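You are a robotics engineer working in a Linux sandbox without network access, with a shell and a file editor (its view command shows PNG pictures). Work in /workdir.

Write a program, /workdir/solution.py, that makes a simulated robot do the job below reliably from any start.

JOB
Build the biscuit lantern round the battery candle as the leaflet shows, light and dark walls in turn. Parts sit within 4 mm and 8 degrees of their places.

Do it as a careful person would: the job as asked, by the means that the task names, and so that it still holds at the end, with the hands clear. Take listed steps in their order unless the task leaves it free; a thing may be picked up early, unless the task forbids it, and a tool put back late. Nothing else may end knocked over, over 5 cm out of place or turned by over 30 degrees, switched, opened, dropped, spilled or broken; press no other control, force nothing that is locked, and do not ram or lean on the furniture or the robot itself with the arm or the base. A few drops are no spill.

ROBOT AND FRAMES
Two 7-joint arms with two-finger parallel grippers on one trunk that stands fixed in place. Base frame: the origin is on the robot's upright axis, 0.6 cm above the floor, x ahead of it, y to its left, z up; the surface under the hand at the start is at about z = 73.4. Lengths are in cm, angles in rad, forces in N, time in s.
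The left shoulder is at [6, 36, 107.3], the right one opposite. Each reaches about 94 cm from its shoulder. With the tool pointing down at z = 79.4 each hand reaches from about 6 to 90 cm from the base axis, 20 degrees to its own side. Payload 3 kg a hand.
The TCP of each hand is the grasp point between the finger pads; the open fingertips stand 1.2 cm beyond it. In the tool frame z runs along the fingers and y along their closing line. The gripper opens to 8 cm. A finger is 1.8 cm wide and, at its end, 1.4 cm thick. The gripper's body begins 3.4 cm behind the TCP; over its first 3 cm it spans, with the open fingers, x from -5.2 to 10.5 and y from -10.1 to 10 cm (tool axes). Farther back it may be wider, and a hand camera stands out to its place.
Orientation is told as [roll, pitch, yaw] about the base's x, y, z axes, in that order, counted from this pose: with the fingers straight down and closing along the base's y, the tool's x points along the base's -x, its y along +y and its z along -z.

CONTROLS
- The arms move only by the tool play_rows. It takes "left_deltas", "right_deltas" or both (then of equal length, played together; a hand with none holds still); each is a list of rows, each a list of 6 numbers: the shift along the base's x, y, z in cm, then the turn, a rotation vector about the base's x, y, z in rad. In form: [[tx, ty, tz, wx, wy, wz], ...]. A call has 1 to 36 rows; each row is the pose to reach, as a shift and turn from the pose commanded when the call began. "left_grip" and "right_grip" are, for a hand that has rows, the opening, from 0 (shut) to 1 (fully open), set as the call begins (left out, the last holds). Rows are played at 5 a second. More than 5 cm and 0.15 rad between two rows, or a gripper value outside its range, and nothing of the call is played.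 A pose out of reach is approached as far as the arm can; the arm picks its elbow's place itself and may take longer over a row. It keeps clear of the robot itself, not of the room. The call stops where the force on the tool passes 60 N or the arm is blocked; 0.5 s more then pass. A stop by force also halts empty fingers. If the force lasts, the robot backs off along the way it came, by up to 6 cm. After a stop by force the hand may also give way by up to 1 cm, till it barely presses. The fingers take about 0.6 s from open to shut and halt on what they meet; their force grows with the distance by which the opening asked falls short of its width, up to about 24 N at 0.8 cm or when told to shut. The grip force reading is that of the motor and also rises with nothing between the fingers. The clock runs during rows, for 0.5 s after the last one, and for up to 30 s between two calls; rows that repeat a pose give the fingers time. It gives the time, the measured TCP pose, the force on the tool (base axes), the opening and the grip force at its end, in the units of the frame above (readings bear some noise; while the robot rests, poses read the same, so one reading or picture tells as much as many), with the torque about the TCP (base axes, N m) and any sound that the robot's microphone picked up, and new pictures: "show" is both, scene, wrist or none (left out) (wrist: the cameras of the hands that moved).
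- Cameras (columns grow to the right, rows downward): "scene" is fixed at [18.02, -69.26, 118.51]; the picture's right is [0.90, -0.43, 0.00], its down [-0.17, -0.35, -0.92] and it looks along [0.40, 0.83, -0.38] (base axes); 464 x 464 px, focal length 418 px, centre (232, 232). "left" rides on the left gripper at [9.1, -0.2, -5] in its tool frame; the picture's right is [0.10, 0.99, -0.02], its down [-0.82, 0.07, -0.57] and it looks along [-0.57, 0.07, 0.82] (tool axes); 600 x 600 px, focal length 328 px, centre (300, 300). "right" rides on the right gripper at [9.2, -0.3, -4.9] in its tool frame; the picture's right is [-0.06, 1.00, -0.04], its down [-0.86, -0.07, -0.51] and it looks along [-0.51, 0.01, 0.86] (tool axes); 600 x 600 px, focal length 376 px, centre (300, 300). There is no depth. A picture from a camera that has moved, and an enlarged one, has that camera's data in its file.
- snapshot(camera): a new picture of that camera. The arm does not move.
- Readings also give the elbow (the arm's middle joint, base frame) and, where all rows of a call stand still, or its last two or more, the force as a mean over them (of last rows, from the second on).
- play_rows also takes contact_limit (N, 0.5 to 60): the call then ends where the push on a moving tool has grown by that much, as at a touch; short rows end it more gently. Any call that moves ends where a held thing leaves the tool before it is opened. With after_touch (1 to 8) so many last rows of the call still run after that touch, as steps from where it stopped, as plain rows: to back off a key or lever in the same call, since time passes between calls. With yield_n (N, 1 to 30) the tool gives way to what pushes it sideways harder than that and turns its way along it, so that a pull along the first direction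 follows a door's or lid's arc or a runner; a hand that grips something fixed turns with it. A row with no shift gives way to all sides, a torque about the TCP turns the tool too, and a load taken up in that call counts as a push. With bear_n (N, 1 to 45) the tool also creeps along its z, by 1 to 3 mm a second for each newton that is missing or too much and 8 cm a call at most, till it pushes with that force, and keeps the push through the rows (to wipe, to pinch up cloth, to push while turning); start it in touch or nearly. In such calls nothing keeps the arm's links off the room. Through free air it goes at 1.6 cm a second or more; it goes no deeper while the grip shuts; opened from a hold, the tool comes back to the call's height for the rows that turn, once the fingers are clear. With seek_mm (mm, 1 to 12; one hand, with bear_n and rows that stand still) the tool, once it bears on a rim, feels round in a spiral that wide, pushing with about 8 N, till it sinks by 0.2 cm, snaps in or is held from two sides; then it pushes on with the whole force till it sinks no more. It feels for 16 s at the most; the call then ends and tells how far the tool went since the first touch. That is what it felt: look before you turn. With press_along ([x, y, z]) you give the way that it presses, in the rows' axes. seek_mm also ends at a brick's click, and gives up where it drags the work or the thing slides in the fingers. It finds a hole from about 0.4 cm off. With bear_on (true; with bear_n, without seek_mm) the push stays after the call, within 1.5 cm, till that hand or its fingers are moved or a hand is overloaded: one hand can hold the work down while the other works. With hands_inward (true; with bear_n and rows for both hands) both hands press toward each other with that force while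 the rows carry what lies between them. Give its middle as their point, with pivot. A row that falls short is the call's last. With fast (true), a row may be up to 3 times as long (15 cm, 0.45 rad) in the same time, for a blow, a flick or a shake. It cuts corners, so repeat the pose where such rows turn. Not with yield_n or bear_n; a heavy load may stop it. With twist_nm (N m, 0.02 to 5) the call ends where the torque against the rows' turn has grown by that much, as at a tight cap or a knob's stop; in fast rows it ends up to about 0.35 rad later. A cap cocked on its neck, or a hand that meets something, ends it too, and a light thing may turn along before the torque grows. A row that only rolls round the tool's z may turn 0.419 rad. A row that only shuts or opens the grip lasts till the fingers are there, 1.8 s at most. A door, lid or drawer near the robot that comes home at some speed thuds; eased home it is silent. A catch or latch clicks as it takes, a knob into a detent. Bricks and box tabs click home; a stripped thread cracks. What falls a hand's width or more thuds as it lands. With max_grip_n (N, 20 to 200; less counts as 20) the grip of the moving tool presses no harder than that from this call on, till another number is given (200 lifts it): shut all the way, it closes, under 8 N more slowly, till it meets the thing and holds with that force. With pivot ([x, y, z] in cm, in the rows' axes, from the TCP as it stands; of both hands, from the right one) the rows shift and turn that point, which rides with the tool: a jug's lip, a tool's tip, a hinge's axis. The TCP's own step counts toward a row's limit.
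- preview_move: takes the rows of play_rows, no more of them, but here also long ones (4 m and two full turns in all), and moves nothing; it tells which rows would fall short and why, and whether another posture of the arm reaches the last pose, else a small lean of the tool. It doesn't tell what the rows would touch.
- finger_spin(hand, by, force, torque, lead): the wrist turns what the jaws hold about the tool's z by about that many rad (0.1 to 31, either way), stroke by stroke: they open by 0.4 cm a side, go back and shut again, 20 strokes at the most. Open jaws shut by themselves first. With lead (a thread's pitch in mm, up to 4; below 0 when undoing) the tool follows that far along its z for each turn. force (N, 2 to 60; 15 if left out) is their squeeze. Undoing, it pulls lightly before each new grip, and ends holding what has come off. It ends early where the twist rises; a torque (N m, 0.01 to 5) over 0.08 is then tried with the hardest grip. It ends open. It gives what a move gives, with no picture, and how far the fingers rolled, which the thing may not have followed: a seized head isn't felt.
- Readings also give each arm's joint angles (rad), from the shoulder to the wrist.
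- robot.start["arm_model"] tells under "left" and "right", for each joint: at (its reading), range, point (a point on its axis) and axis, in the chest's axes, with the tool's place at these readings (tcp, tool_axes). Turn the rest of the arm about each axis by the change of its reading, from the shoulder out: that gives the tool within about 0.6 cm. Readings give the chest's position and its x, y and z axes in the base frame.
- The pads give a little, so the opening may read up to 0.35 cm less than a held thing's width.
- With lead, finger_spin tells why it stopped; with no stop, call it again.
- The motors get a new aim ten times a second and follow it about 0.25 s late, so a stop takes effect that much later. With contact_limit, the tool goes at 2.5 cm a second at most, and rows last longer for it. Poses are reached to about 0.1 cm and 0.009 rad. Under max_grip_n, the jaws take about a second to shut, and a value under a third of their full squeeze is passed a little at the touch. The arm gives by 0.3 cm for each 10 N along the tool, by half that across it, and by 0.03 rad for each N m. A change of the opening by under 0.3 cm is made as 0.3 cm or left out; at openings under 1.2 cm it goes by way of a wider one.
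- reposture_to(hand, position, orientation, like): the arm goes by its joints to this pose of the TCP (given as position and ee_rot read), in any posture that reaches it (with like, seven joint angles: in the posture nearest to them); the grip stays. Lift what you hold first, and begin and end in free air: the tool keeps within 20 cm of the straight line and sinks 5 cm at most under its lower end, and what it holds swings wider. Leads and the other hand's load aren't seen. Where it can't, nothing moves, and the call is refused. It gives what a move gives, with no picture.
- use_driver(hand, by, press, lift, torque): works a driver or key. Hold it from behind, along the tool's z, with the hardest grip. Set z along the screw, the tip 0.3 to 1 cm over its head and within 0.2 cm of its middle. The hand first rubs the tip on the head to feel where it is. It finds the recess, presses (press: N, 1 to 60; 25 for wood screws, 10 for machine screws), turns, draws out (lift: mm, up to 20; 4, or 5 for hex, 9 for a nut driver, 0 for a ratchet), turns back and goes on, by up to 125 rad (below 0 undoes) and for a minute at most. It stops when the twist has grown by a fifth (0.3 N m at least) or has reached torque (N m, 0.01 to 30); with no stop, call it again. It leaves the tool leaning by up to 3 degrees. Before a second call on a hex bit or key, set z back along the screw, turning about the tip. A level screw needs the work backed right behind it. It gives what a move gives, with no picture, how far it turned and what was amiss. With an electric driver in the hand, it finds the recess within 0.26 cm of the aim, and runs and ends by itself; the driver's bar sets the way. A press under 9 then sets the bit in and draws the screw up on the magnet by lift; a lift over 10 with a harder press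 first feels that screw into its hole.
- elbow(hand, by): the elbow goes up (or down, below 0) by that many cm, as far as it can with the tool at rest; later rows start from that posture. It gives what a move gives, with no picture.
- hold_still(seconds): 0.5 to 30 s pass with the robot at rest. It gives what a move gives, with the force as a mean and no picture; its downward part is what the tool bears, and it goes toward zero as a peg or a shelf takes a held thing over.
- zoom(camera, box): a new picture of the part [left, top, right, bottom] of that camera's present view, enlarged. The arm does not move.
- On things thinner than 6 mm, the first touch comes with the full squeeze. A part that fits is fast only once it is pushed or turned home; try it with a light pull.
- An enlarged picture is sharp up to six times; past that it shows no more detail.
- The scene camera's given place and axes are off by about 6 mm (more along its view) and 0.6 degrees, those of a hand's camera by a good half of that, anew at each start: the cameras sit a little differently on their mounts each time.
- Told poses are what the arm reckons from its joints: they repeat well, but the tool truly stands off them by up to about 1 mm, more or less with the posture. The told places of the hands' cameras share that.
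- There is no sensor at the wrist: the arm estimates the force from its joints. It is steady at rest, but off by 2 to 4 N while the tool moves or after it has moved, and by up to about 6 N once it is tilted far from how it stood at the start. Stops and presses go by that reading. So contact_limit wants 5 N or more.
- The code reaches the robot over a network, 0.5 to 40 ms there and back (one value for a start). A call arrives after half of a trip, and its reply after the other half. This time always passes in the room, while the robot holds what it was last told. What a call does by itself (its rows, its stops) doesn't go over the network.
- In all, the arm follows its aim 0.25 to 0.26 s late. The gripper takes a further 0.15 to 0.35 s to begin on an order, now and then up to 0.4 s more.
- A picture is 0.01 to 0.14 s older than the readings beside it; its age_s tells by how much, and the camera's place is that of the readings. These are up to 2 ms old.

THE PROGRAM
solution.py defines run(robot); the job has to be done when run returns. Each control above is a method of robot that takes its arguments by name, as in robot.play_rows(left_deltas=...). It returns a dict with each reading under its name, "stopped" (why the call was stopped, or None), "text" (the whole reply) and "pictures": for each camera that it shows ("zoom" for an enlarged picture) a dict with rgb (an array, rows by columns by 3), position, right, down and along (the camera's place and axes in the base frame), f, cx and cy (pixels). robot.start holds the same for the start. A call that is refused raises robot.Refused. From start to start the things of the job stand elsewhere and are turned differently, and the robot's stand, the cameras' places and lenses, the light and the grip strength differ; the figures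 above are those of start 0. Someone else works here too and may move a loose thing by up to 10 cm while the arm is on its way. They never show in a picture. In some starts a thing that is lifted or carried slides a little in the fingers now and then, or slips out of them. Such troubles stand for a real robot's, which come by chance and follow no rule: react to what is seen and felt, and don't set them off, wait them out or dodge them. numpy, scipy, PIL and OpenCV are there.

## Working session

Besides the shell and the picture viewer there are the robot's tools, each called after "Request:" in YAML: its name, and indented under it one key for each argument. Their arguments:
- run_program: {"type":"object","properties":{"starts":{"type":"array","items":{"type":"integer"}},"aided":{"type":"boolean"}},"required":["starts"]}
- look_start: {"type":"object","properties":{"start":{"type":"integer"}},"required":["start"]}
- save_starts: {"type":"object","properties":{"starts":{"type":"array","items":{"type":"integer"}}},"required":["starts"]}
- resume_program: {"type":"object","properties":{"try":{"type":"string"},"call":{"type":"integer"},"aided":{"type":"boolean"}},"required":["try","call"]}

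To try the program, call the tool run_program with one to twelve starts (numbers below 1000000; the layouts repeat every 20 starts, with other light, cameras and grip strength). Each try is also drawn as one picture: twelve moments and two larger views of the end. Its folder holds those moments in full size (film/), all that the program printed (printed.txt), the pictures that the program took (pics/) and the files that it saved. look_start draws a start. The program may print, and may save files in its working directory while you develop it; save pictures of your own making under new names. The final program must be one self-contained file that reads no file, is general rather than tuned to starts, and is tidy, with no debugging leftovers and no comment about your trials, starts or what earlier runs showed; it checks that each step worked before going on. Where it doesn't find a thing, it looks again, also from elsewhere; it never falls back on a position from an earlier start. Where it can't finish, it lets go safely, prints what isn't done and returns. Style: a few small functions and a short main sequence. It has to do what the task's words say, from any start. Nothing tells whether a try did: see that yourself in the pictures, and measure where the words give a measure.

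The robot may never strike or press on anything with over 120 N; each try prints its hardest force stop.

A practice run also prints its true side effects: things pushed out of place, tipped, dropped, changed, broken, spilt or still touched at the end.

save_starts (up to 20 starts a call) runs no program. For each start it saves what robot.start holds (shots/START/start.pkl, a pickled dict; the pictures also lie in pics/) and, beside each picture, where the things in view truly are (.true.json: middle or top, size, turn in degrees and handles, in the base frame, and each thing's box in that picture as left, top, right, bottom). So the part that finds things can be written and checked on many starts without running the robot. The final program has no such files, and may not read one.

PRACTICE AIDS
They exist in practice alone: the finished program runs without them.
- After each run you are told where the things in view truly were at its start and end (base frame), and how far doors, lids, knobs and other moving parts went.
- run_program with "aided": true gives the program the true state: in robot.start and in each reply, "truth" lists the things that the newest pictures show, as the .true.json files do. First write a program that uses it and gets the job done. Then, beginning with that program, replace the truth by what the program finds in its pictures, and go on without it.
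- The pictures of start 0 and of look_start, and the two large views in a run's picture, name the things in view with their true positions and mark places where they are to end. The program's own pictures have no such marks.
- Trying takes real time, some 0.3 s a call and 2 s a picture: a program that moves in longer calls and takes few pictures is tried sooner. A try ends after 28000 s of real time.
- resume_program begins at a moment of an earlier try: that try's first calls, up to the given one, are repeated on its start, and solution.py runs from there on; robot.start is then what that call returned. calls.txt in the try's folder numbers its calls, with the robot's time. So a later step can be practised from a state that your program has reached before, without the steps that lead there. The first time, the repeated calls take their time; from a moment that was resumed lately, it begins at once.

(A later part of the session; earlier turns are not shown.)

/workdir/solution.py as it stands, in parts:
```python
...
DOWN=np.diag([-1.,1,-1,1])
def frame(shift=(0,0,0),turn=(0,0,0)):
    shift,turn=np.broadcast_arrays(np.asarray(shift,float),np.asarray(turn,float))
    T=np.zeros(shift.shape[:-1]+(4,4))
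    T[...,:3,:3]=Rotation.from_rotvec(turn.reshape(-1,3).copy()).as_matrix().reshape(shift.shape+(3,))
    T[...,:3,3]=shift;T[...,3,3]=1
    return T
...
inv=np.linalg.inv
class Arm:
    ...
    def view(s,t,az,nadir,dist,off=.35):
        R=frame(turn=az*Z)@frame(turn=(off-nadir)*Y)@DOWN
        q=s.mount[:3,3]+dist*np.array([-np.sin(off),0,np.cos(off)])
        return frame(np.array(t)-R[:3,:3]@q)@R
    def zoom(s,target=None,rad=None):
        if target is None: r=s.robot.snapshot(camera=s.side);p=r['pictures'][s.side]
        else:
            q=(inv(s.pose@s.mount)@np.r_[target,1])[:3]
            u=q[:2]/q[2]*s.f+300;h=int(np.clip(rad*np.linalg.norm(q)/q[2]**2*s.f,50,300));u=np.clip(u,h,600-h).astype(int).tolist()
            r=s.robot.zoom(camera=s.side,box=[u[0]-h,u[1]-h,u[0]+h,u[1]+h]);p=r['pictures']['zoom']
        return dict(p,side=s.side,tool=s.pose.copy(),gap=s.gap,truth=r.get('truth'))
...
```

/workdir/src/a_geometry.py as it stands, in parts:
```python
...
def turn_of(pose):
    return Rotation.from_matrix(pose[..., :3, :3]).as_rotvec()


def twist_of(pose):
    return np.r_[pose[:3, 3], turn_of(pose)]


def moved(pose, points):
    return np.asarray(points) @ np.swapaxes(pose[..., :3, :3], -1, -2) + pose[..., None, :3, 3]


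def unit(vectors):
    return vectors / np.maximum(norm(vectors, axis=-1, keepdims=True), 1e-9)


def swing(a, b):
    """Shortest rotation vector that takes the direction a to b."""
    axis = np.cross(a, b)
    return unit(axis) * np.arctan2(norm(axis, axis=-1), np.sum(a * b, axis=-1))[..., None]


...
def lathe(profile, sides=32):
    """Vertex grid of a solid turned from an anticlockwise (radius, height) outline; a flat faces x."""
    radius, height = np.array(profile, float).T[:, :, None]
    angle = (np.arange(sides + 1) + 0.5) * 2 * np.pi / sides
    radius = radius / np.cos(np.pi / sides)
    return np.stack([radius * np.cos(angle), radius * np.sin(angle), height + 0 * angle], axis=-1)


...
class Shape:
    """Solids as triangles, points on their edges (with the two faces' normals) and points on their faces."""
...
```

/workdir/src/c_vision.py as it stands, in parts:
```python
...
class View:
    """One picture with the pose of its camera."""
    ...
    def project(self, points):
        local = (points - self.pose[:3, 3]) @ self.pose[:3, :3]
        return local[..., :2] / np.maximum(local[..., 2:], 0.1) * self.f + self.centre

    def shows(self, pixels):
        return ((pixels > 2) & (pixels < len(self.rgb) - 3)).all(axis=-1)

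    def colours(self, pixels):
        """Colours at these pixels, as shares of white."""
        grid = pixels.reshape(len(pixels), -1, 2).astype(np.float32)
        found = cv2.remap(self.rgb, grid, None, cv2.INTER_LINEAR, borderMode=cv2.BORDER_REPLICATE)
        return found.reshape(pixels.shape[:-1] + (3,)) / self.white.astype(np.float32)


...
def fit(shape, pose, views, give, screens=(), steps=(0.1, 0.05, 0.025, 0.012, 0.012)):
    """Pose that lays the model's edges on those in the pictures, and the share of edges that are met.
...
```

View /workdir/v/a.jpg

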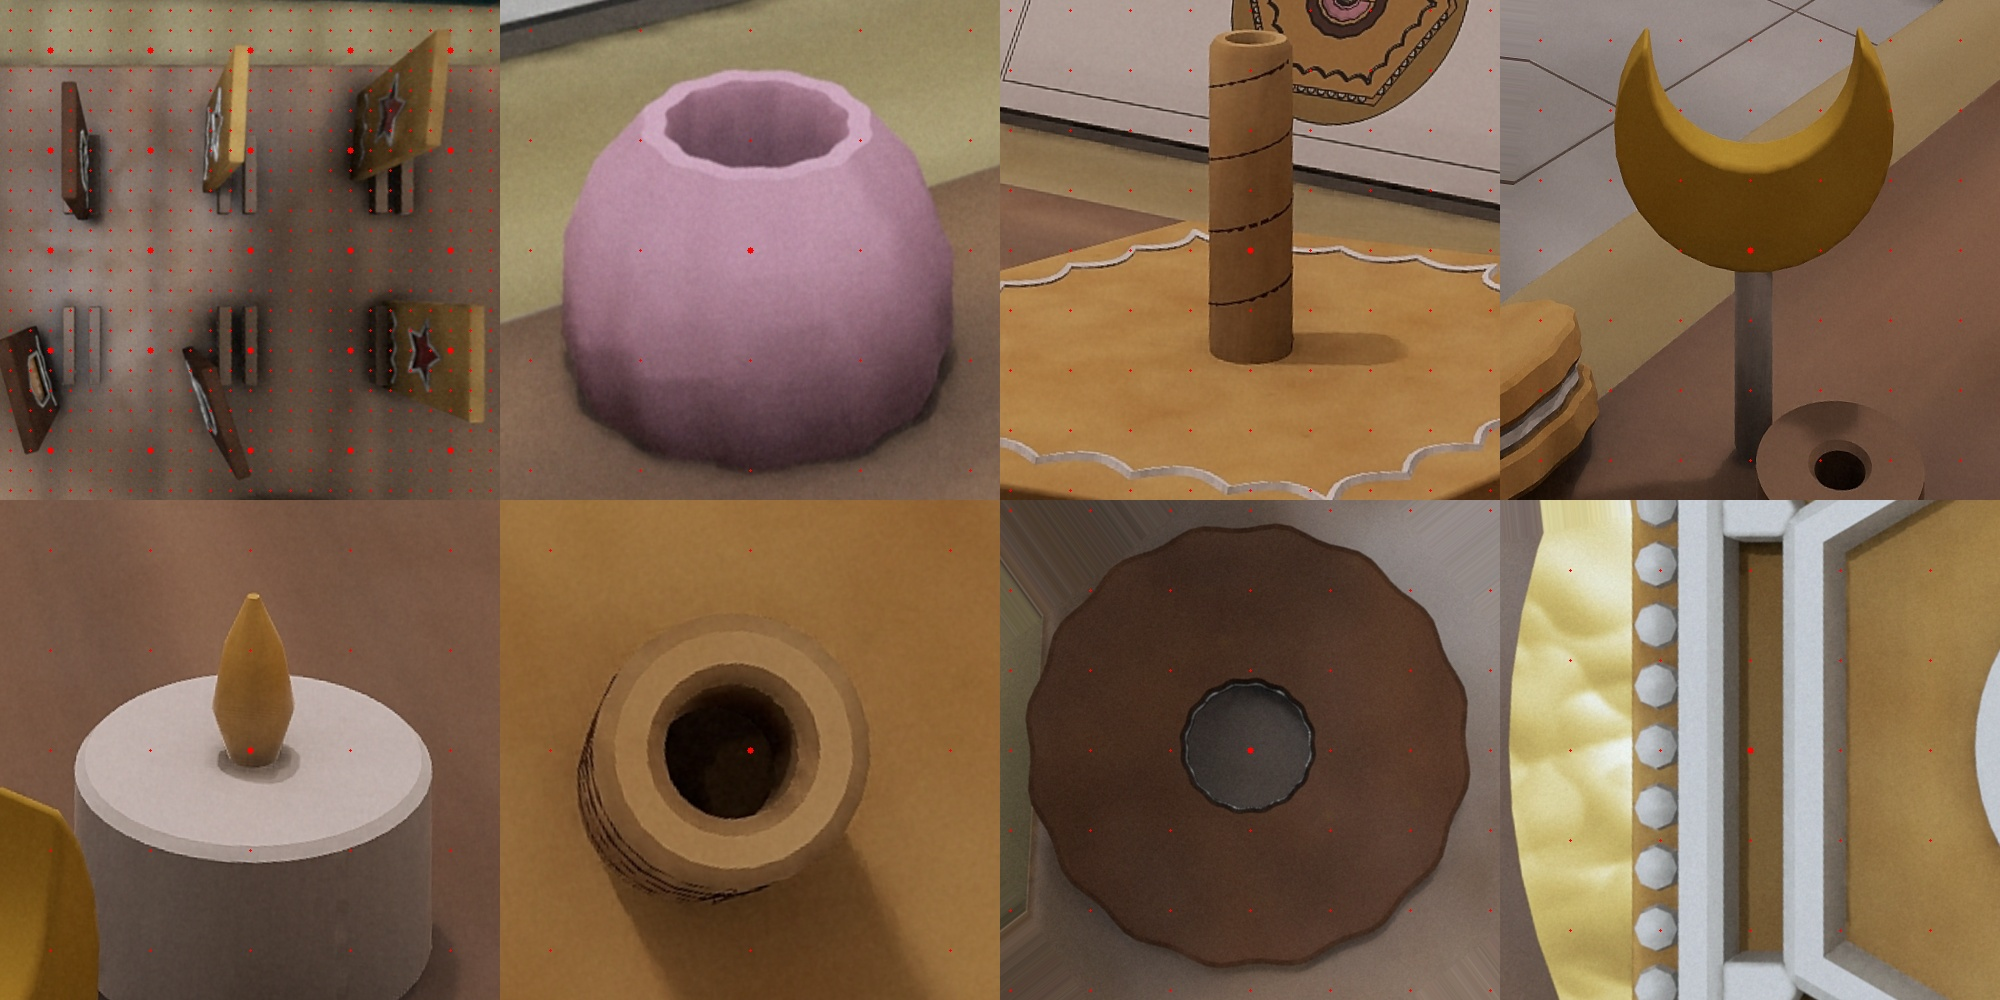

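```bash
cd /workdir
cat > src/b_parts.py <<'E'


# ---------------------------------------------------------------- the kit (cm, at scale 1; z = 0 is a part's foot)

FLOOR, RAIL, SLOT, WALL_HEIGHT = 1.82, 3.0, 4.8, 8.8
PLUG, DECK, TUBE = 0.8, 1.4, 6.6


def disc(radius, low, high, sides=32):
    return lathe([(0, low), (radius, low), (radius, high), (0, high)], sides)


def ring(radius):
    return [lathe([(0.82, 0), (radius - 0.06, 0), (radius, 0.06), (radius, 1.24), (radius - 0.06, 1.3), (0.82, 1.3)])]


def crescent():
    angle = np.linspace(-1, 1, 25)[:, None]
    outer = 2.0 * (np.sin(2.27 * angle) * X - np.cos(2.27 * angle) * Z) + 4.72 * Z
    inner = 1.53 * (np.sin(1.66 * angle) * X - np.cos(1.66 * angle) * Z) + 5.88 * Z
    return [np.array([outer + 0.34 * Y, outer - 0.34 * Y, inner - 0.34 * Y, inner + 0.34 * Y]), disc(0.28, 0, 2.73, 12)]


WALL = [box((-2.3, -0.3, 0), (2.3, 0.3, WALL_HEIGHT))]
SOLIDS = {
    "base": [lathe([(5.135, FLOOR), (5.608, FLOOR), (5.608, RAIL), (5.305, RAIL), (5.135, 2.83)], 6),
             lathe([(3.992, FLOOR), (4.468, FLOOR), (4.468, 2.84), (4.308, RAIL), (3.992, RAIL)], 6),
             lathe([(1.915, FLOOR), (2.353, FLOOR), (2.353, 2.39), (2.04, 2.39), (1.915, 2.265)]),
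             disc(6.39, 1.19, FLOOR, 6), disc(8, 0, 1.19, 48)],
    "candle": [lathe([(0, 0), (1.8, 0), (1.8, 1.7), (1.7, 1.8), (0, 1.8)]),
               lathe([(0, 1.8), (0.22, 1.8), (0.4, 2.4), (0.28, 2.95), (0.05, 3.5), (0, 3.5)], 12)],
    "star wall": WALL,
    "arch wall": WALL,
    "roof": [disc(6.0, PLUG, DECK, 6), disc(4.3, 0, PLUG, 6),
             lathe([(0.35, DECK), (0.7, DECK), (0.7, 6.48), (0.58, TUBE), (0.43, TUBE), (0.35, 6.5)], 20)],
    "large ring": ring(2.76),
    "small ring": ring(2.07),
    "dome": [lathe([(0.82, 0), (1.6, 0), (1.72, 0.55), (1.62, 1.15), (1.38, 1.75), (1.02, 2.2), (0.82, 2.2)])],
    "crescent": crescent(),
}
E
cat > src/d_arm.py <<'E'


# ---------------------------------------------------------------- the arms

class Arm:
    """One arm with its gripper and hand camera."""

    def __init__(self, robot, side):
        self.robot, self.side, self.sign = robot, side, 1 if side == "left" else -1
        self.model = {key: np.array(value) for key, value in robot.start["arm_model"][side].items()}
        self.chest = np.array(robot.start["chest position"])
        self.shoulder = self.chest + self.model["point"][0]
        self.read(robot.start)
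        picture = robot.start["pictures"][side]
        camera = frame(picture["position"])
        camera[:3, :3] = np.transpose([picture["right"], picture["down"], picture["along"]])
        self.mount = inv(self.pose) @ frame(camera[:3, 3], turn_of(camera))
        self.f, self.width = picture["f"], len(picture["rgb"])

    def read(self, reply):
        turn = Rotation.from_euler("xyz", reply[self.side + "_ee_rot"]).as_rotvec()
        self.pose = frame(reply[self.side + "_position"], turn) @ DOWN
        self.force, self.gap = np.array(reply[self.side + "_wrist_force"]), reply[self.side + "_finger_gap"]

    def bearing(self, point):
        return np.arctan2(point[..., 1] - self.shoulder[1], point[..., 0] - self.shoulder[0])

    def split(self, pose):
        """Place, lean and heading of the tool; the heading is counted within the wrist's range."""
        lean = swing(-Z, pose[..., :3, 2])
        middle = self.bearing(pose[..., :3, 3] - 20 * pose[..., :3, 2]) + self.sign * self.model["range"][6].mean()
        heading = (turn_of(frame(turn=-lean) @ pose @ DOWN)[..., 2] - middle + np.pi) % (2 * np.pi) - np.pi + middle
        return np.concatenate([pose[..., :3, 3], lean, heading[..., None]], axis=-1)

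    def forward(self, joints):
        """Tool poses and Jacobians for rows of joint angles."""
        pose, axes, points = frame(np.tile(self.chest, (len(joints), 1))), [], []
        for angle, axis, point in zip((joints - self.model["at"]).T, unit(self.model["axis"]), self.model["point"]):
            axes.append(pose[:, :3, :3] @ axis)
            points.append(moved(pose, [point])[:, 0])
            pose = pose @ frame(point, angle[:, None] * axis) @ frame(-point)
        tool = frame(self.model["tcp"])
        tool[:3, :3] = self.model["tool_axes"].T
        pose = pose @ tool
        return pose, np.concatenate([np.cross(axes, pose[:, :3, 3] - points) / 30, axes], axis=2).transpose(1, 2, 0)

    def solve(self, poses):
        """Elbow-up joint angles for these poses, and which of them are reached with room to spare."""
        low, high = (self.model["range"] + [0.2, -0.2]).T
        low[3] = 0.85
        bearing = self.bearing(poses[:, :3, 3])
        joints = np.tile([0, 0.4, 0, 1.7, 0, 1.0, 0], (len(poses), 1))
        joints[:, 0], joints[:, 6] = -self.sign * bearing, self.sign * (self.split(poses)[:, 6] - bearing)
        for _ in range(18):
            pose, jacobian = self.forward(joints)
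            error = np.c_[(poses - pose)[:, :3, 3] / 30, turn_of(poses @ inv(pose))]
            jacobian[:, :, 2] *= 0.3
            back = jacobian.transpose(0, 2, 1)
            change = (back @ np.linalg.solve(jacobian @ back + 0.003 * np.eye(6), error[..., None]))[..., 0]
            joints = np.clip(joints + np.clip(change, -0.4, 0.4) * [1, 1, 0.3, 1, 1, 1, 1], low, high)
        return joints, norm(error, axis=1) < 0.003

    def path(self, goals, pace):
        """Poses, one for each row, through the goals at up to pace cm a row."""
        stops, rows = self.split(np.array([self.pose, *goals])), []
        for start, way in zip(stops, np.diff(stops, axis=0)):
            count = int(np.ceil(max(0.1, norm(way[:3]) / pace, (norm(way[3:6]) + abs(way[6])) / 0.14)))
            rows += [start + way * (i + 1) / count for i in range(count)]
        rows = np.array(rows)
        return frame(rows[:, :3], rows[:, 3:6]) @ frame(turn=rows[:, 6:] * Z) @ DOWN

    def rows(self, poses):
        return {self.side + "_deltas": np.c_[(poses - self.pose)[:, :3, 3], turn_of(poses @ inv(self.pose))].tolist()}

    def move(self, *goals, pace=4.0, rest=0, gap=None, **options):
        """Go through the goals and rest there for some rows; gives the reason for a stop, or None."""
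        poses = np.array([*self.path(goals, pace), *[goals[-1]] * rest])
        if gap is not None:
            options[self.side + "_grip"] = float(np.clip(gap / 8, 0, 1))
        for part in np.array_split(poses, (len(poses) + 35) // 36):
            reply = self.robot.play_rows(**self.rows(part), **options)
            self.read(reply)
            if reply["stopped"] or norm((self.pose - part[-1])[:3, 3]) > 0.8 or norm(turn_of(inv(self.pose) @ part[-1])) > 0.05:
                return reply["stopped"] or "fell short"
        return None

    def picture(self, target=None, radius=None):
        """The hand camera's whole view, or an enlarged one of a ball round the target."""
        camera = self.pose @ self.mount
        if target is None:
            return View(self.robot.snapshot(camera=self.side)["pictures"][self.side], camera)
        local = moved(inv(camera), [target])[0]
        half = int(np.clip(radius * norm(local) / local[2] ** 2 * self.f, self.width / 12, self.width / 2 - 1))
        u, v = np.clip(local[:2] / local[2] * self.f + self.width / 2, half, self.width - half).astype(int).tolist()
        reply = self.robot.zoom(camera=self.side, box=[u - half, v - half, u + half, v + half])
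        return View(reply["pictures"]["zoom"], camera)

    def vantage(self, target, heading, distance, lean=0.0):
        """Reachable pose that shows the target to the camera; the tool leans outward as far as it has to."""
        across = np.cross(unit((target - self.shoulder) * [1, 1, 0]), Z)
        turned = frame(turn=np.arange(lean, 1.0, 0.1)[:, None] * across) @ frame(turn=heading * Z) @ DOWN
        poses = frame(target) @ turned @ frame(-self.mount[:3, 3] - distance * unit(Z - 0.36 * X))
        return poses[np.argmax(self.solve(poses)[1])]

    def park(self):
        return self.move(frame(self.shoulder + [36, 8 * self.sign, 0]) @ DOWN)
E
mkdir -p dev; cat > src/e_setup.py <<'E'


# ---------------------------------------------------------------- finding the base and truing the cameras

def spot_base(view, height):
    """Where the white double ring of the base shows best on a level plane at this height, and how well."""
    cell, best = 0.25, (0, None)
    ground = np.stack(np.meshgrid(np.arange(30, 105, cell), np.arange(-45, 50, cell), height, indexing="ij"), -1)[:, :, 0]
    pixels = view.project(ground)
    blue = ndimage.gaussian_filter(view.colours(pixels)[..., 2] * view.shows(pixels), 1.2)
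    radius = np.hypot(*np.mgrid[-30:31, -30:31]) * cell
    for size in np.arange(0.86, 1.09, 0.04):
        pattern = np.interp(radius / size, [1.5, 2.1, 2.7, 3.5, 4.2, 4.8, 5.5, 6.5], [0, 0.8, 0, 0, 1, 0.6, 1, 0])
        score = cv2.matchTemplate(blue, pattern.astype(np.float32), cv2.TM_CCOEFF_NORMED)
        i, j = np.unravel_index(score.argmax(), score.shape)
        best = max(best, (score[i, j], ground[i + 30, j + 30]), key=lambda found: found[0])
    return best


def sight_base(view, shape, height):
    """Pose of a base of scale 1 that fits this picture, or None."""
    score, place = spot_base(view, height)
    if score < 0.4:
        return None
    give = np.diag([0.4, 0.4, 0, 0.01, 0.01, 0.07])
    give[:3, 2] = 0.05 * (place - view.pose[:3, 3])
    starts = [frame(place - 2.6 * Z, heading * Z) for heading in np.radians([-24, -12, 0, 12, 24])]
    pose, quality = max((fit(shape, start, [view], give) for start in starts), key=lambda found: found[1])
    pose, quality = fit(shape, pose, [view], give)
    return pose if quality > 0.6 else None


def true_up(arms, sightings):
    """Pose and scale of the base, and the cameras' true mounts, from (arm, tool pose, base as seen by the camera)."""
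    def errors(x):
        mounts = {arm: arm.mount @ frame(fix[:3], fix[3:]) for arm, fix in zip(arms, x[5:].reshape(2, 6))}
        misses = [twist_of(inv(frame(x[:3], x[3] * Z)) @ tool @ mounts[arm] @ frame(seen[:3, 3] * x[4], turn_of(seen)))
                  for arm, tool, seen in sightings]
        return np.r_[np.ravel(misses / np.repeat([0.03, 0.0015], 3)), x[5:] / np.repeat([0.3, 0.006] * 2, 3)]

    arm, tool, seen = sightings[0]
    start = np.r_[twist_of(tool @ arm.mount @ seen)[[0, 1, 2, 5]], 1, np.zeros(12)]
    x = optimize.least_squares(errors, start, loss="soft_l1", f_scale=1.5, x_scale="jac").x
    for arm, fix in zip(arms, x[5:].reshape(2, 6)):
        arm.mount = arm.mount @ frame(fix[:3], fix[3:])
    return frame(x[:3], x[3] * Z), x[4]
E
cat > dev/collect.py <<'E'

import pickle,time
np.set_printoptions(precision=3,suppress=True,linewidth=150)
LOG=[];TRUTH={}
class Spy:
    def __init__(s,r): s.r=r;s.start=r.start;s.Refused=r.Refused;s.note(r.start)
    def note(s,d):
        for t in d.get('truth') or []: TRUTH[(t['name'],tuple(t['centre']))]=t
    def __getattr__(s,n):
        def f(**k):
            d=getattr(s.r,n)(**k);s.note(d);return d
        return f
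def run(robot):
    t0=time.time();out=open('log.txt','w')
    robot=Spy(robot)
    arms=[Arm(robot,'left'),Arm(robot,'right')];shape=Shape(*SOLIDS['base']);m0=[a.mount for a in arms]
    def shot(a,tag,*k):
        v=a.picture(*k);LOG.append(dict(tag=tag,side=a.side,tool=a.pose,gap=a.gap,rgb=v.rgb.astype(np.uint8),f=v.f,cx=v.centre[0]+.5,cy=v.centre[1]+.5));return v
    def go(a,*g,**k):
        r=a.move(*g,**k)
        if r: print('STOP',a.side,r,a.split(g[-1]),a.split(a.pose))
    mid=(arms[0].pose[1,3]+arms[1].pose[1,3])/2
    found=[]
    for a in arms:
        go(a,frame([50,mid+a.sign*20,108],-a.sign*.5*Z)@DOWN)
        found.append(spot_base(shot(a,'first'),77.4))
    print(found,file=out)
    place=max(found,key=lambda f:f[0])[1];S=[]
    for a,b in (arms,arms[::-1]):
        b.park()
        for h,d,l in [(1.2,24,0),(0,42,0),(0,30,.55),(0,21,0),(-1.5,36,.4),(-2.9,24,0)]:
            go(a,a.vantage(place,a.bearing(place)+a.sign*h,d,l),rest=2)
            v=shot(a,'cal',place-Z,10);T=sight_base(v,shape,77.4)
            if T is None: print('no base',a.side,h,d,l)
            else: S.append((a,a.pose,inv(v.pose)@T))
    B,s=true_up(arms,S)
    print('base',twist_of(B),s*16,[(t['centre'],t['size'][0],t['foot_top_z']) for t in TRUTH.values() if 'base' in t['name']][:1])
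    for a,t,c in S: print(twist_of(inv(B)@t@a.mount@frame(c[:3,3]*s,turn_of(c))),file=out)
    for a,b in (arms[::-1],arms):
        b.park()
        for x,y,h in [(-8,3,0),(-8,22,0),(-12,20,-1.57),(6,20,-1.57)]:
            go(a,a.vantage(moved(B,[[x,y*a.sign,0]])[0],h*a.sign,36),rest=1);shot(a,'survey')
        seen=set()
        for t in list(TRUTH.values()):
            c=np.array(t['centre'])
            if any(k in t['name'] for k in ['candle','wall','roof','ring','dome','crescent']) and (c[1]-B[1,3])*a.sign>0 and t['name'] not in seen:
                seen.add(t['name'])
                for h in (0,-1.6):
                    go(a,a.vantage(c,a.bearing(c)+h*a.sign,27),rest=1);shot(a,t['name'],c,max(t['size'])/2+2);LOG[-1]['centre']=c
    for a in arms:
        T=frame(a.shoulder+[40,0,0])@DOWN;a.move(T)
        for i in range(5):
            print(a.split(a.pose)-a.split(T),file=out);a.read(robot.hold_still(seconds=.5))
    pickle.dump(dict(log=LOG,truth=list(TRUTH.values()),B=B,s=s,mount={a.side:a.mount for a in arms},m0=m0),open('log.pkl','wb'))
    print('real',time.time()-t0)
E
cat > build.sh <<'E'
#!/bin/sh
cat src/*.py "$@" > solution.py && python3 -c "import solution"
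E
chmod +x build.sh; ./build.sh dev/collect.py; cat > t3.py <<'E'
from solution import *
import json,glob
sh=Shape(*SOLIDS['base'])
class R: pass
for s in [0,1,3,5,8,10,11,18]:
    R.start=pickle.load(open(f'shots/{s}/start.pkl','rb'))
    arms=[Arm(R,'left'),Arm(R,'right')];o=[]
    for a in arms:
        v=View(R.start['pictures'][a.side],a.pose@a.mount);o.append(spot_base(v,77.4));t=time.time();T=sight_base(v,sh,77.4)
        print(s,o[-1],None if T is None else twist_of(T),round(time.time()-t,2))
    place=max(o,key=lambda f:f[0])[1]
    if s in (3,8):
      for a in arms:
        for h,d,l in [(1.2,24,0),(0,42,0),(0,30,.55),(0,21,0),(-1.5,36,.4),(-2.9,24,0)]:
            T=a.vantage(place,a.bearing(place)+a.sign*h,d,l);print('   ',a.split(T),a.solve(T[None])[1])
E
python3 t3.py
```

```text
0 (np.float32(1.0), array([38.5,  6.5, 77.4])) None 0.08
0 (np.float32(1.0), array([56.25, 22.25, 77.4 ])) None 0.06
1 (np.float32(1.0), array([45.25, -1.25, 77.4 ])) None 0.05
1 (np.float32(1.0), array([39.25, 32.5 , 77.4 ])) None 0.06
3 (np.float32(1.0), array([42.75, 11.75, 77.4 ])) None 0.06
3 (np.float32(1.0), array([61. , 36.5, 77.4])) None 0.05
    [43.357 11.984 95.291  0.    -0.     0.     0.617] [ True]
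    [ 38.099  14.626 112.227   0.     -0.      0.     -0.583] [ True]
    [31.395 19.047 96.733 -0.303 -0.459  0.    -0.583] [False]
    [44.036 10.709 92.468  0.    -0.     0.    -0.583] [ True]
    [ 34.834  21.061 104.121  -0.22   -0.334   0.     -2.083] [False]
    [42.209 12.113 95.291  0.    -0.     0.    -3.483] [ True]
    [42.993 11.335 95.268  0.    -0.     0.    -0.285] [ True]
    [ 39.507   6.994 112.204   0.     -0.      0.      0.915] [ True]
    [34.642  0.672 96.567  0.436 -0.335  0.     0.915] [ True]
    [43.845 12.632 92.446  0.    -0.     0.     0.915] [ True]
    [ 38.818   0.526 104.283   0.317  -0.244   0.      2.415] [ True]
    [42.27  11.79  95.268  0.    -0.     0.     3.815] [ True]
5 (np.float32(1.0), array([40. ,  3.5, 77.4])) None 0.05
5 (np.float32(1.0), array([38.25, 25.25, 77.4 ])) None 0.05
8 (np.float32(1.0), array([57.75,  1.75, 77.4 ])) None 0.05
8 (np.float32(1.0), array([42.5, 38. , 77.4])) None 0.05
    [58.554  2.502 94.781  0.    -0.     0.     0.615] [ True]
    [ 53.658   4.638 111.717   0.     -0.      0.     -0.585] [ True]
    [47.127  8.962 96.539 -0.304 -0.459  0.    -0.585] [ True]
    [59.59   0.712 91.959  0.    -0.     0.    -0.585] [ True]
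    [ 50.036  10.426 103.785  -0.221  -0.334   0.     -2.085] [ True]
    [56.672  1.976 94.781  0.    -0.     0.    -3.485] [ True]
    [58.406  1.271 94.961  0.    -0.     0.    -0.57 ] [ True]
    [ 53.509  -1.406 111.897   0.     -0.      0.      0.63 ] [ True]
    [47.139 -6.054 96.546  0.324 -0.444  0.     0.63 ] [ True]
    [59.255  2.786 92.139  0.    -0.     0.     0.63 ] [ True]
    [ 50.455  -7.595 103.904   0.236  -0.323   0.      2.13 ] [ True]
    [56.981  1.489 94.961  0.    -0.     0.     3.53 ] [ True]
10 (np.float32(1.0), array([37.75, -4.  , 77.4 ])) None 0.04
10 (np.float32(1.0), array([43.5, 23. , 77.4])) None 0.04
11 (np.float32(1.0), array([41.  , -9.25, 77.4 ])) None 0.04
11 (np.float32(1.0), array([42.5 , 12.75, 77.4 ])) None 0.04
18 (np.float32(1.0), array([41.75, -9.75, 77.4 ])) None 0.04
18 (np.float32(1.0), array([39.25, 13.25, 77.4 ])) None 0.04
```

```bash
cd /workdir; python3 - <<'E'
s=open('src/e_setup.py').read()
s=s.replace("""    radius = np.hypot(""","""    spread = np.sqrt(ndimage.uniform_filter(blue ** 2, 61) - ndimage.uniform_filter(blue, 61) ** 2 + 0.002)
    radius = np.hypot(""")
s=s.replace("""        score = cv2.matchTemplate(blue, pattern.astype(np.float32), cv2.TM_CCOEFF_NORMED)
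        i, j = np.unravel_index(score.argmax(), score.shape)
        best = max(best, (score[i, j], ground[i + 30, j + 30]), key=lambda found: found[0])""","""        score = cv2.filter2D(blue, -1, (pattern - pattern.mean()) / pattern.std() / pattern.size) / spread
        best = max(best, (score.max(), ground.reshape(-1, 3)[score.argmax()]), key=lambda found: found[0])""")
open('src/e_setup.py','w').write(s)
E
./build.sh dev/collect.py; python3 t3.py
```

```text
0 (np.float32(0.80506146), array([63.75,  7.5 , 77.4 ])) [64.014  7.096 74.374 -0.007 -0.005 -0.057] 0.63
0 (np.float32(0.7107537), array([63.75,  7.  , 77.4 ])) [64.07   7.511 74.166 -0.007  0.002 -0.051] 0.63
1 (np.float32(0.49421558), array([70.25, 19.  , 77.4 ])) None 0.63
1 (np.float32(0.7676282), array([70.25, 20.5 , 77.4 ])) None 0.63
3 (np.float32(0.45984596), array([104.75,  -2.5 ,  77.4 ])) None 0.59
3 (np.float32(0.5246919), array([104.75,  15.75,  77.4 ])) None 0.62
    [93.849 18.525 91.327 -0.141 -0.686  0.     0.998] [ True]
    [ 86.5    19.327 107.349  -0.08   -0.392   0.     -0.202] [ True]
    [91.496 18.303 96.733 -0.11  -0.539  0.    -0.202] [ True]
    [94.158 17.757 88.057 -0.181 -0.882  0.    -0.202] [ True]
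    [ 91.383  21.975 102.816  -0.1    -0.49    0.     -1.702] [ True]
    [92.972 18.169 90.664 -0.141 -0.686  0.    -3.102] [ True]
    [104.797  15.271  95.268   0.     -0.      0.     -0.717] [False]
    [ 83.296   4.132 102.88    0.279  -0.531   0.      0.483] [ True]
    [87.096  6.124 89.709  0.441 -0.841  0.     0.483] [ True]
    [106.113  16.092  92.446   0.     -0.      0.      0.483] [False]
    [87.995  2.758 97.763  0.371 -0.709  0.     1.983] [ True]
    [104.331  15.987  95.268   0.     -0.      0.      3.383] [False]
5 (np.float32(0.44244418), array([46.  , 19.25, 77.4 ])) None 0.59
5 (np.float32(0.8100704), array([66.25,  0.25, 77.4 ])) [67.905  1.394 72.112  0.004 -0.003 -0.054] 0.58
8 (np.float32(0.76050174), array([74.  , 15.75, 77.4 ])) [75.26  14.614 73.611  0.    -0.005  0.01 ] 0.64
8 (np.float32(0.81781936), array([74.25, 16.  , 77.4 ])) [74.97  16.478 73.751  0.001 -0.005  0.02 ] 0.62
    [74.796 16.956 94.781  0.    -0.     0.     0.915] [ True]
    [ 69.488  17.552 111.717   0.     -0.      0.     -0.285] [ True]
    [61.972 19.755 96.539 -0.155 -0.528  0.    -0.285] [ True]
    [76.314 15.551 91.959  0.    -0.     0.    -0.285] [ True]
    [ 64.319  22.013 103.785  -0.113  -0.384   0.     -1.785] [ True]
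    [73.154 15.898 94.781  0.    -0.     0.    -3.185] [ True]
    [72.137 13.417 94.66   0.121 -0.159  0.    -0.549] [ True]
    [ 67.357  10.685 111.197   0.061  -0.08    0.      0.651] [ True]
    [63.804  7.977 96.546  0.333 -0.437  0.     0.651] [ True]
    [72.204 14.378 92.02   0.182 -0.239  0.     0.651] [ True]
    [ 67.151   6.505 103.904   0.242  -0.318   0.      2.151] [ True]
    [70.724 13.618 94.457  0.121 -0.159  0.     3.551] [ True]
10 (np.float32(0.75726926), array([74.75,  0.75, 77.4 ])) [75.424  0.127 74.127 -0.001 -0.004 -0.014] 0.66
10 (np.float32(0.7950526), array([74.5 ,  2.75, 77.4 ])) [75.761  3.37  73.39   0.009 -0.008 -0.019] 0.64
11 (np.float32(0.7469306), array([68.5 , -1.25, 77.4 ])) [71.542 -3.896 72.048 -0.002 -0.003 -0.09 ] 0.67
11 (np.float32(0.8301029), array([69.25, -1.5 , 77.4 ])) [70.731 -0.194 72.363  0.006 -0.011 -0.085] 0.65
18 (np.float32(0.7984961), array([70. ,  4. , 77.4])) [70.364  3.583 74.235 -0.002 -0.014  0.039] 0.63
18 (np.float32(0.7903728), array([70.  ,  4.25, 77.4 ])) [70.077  4.137 74.658  0.007 -0.005  0.035] 0.62
```

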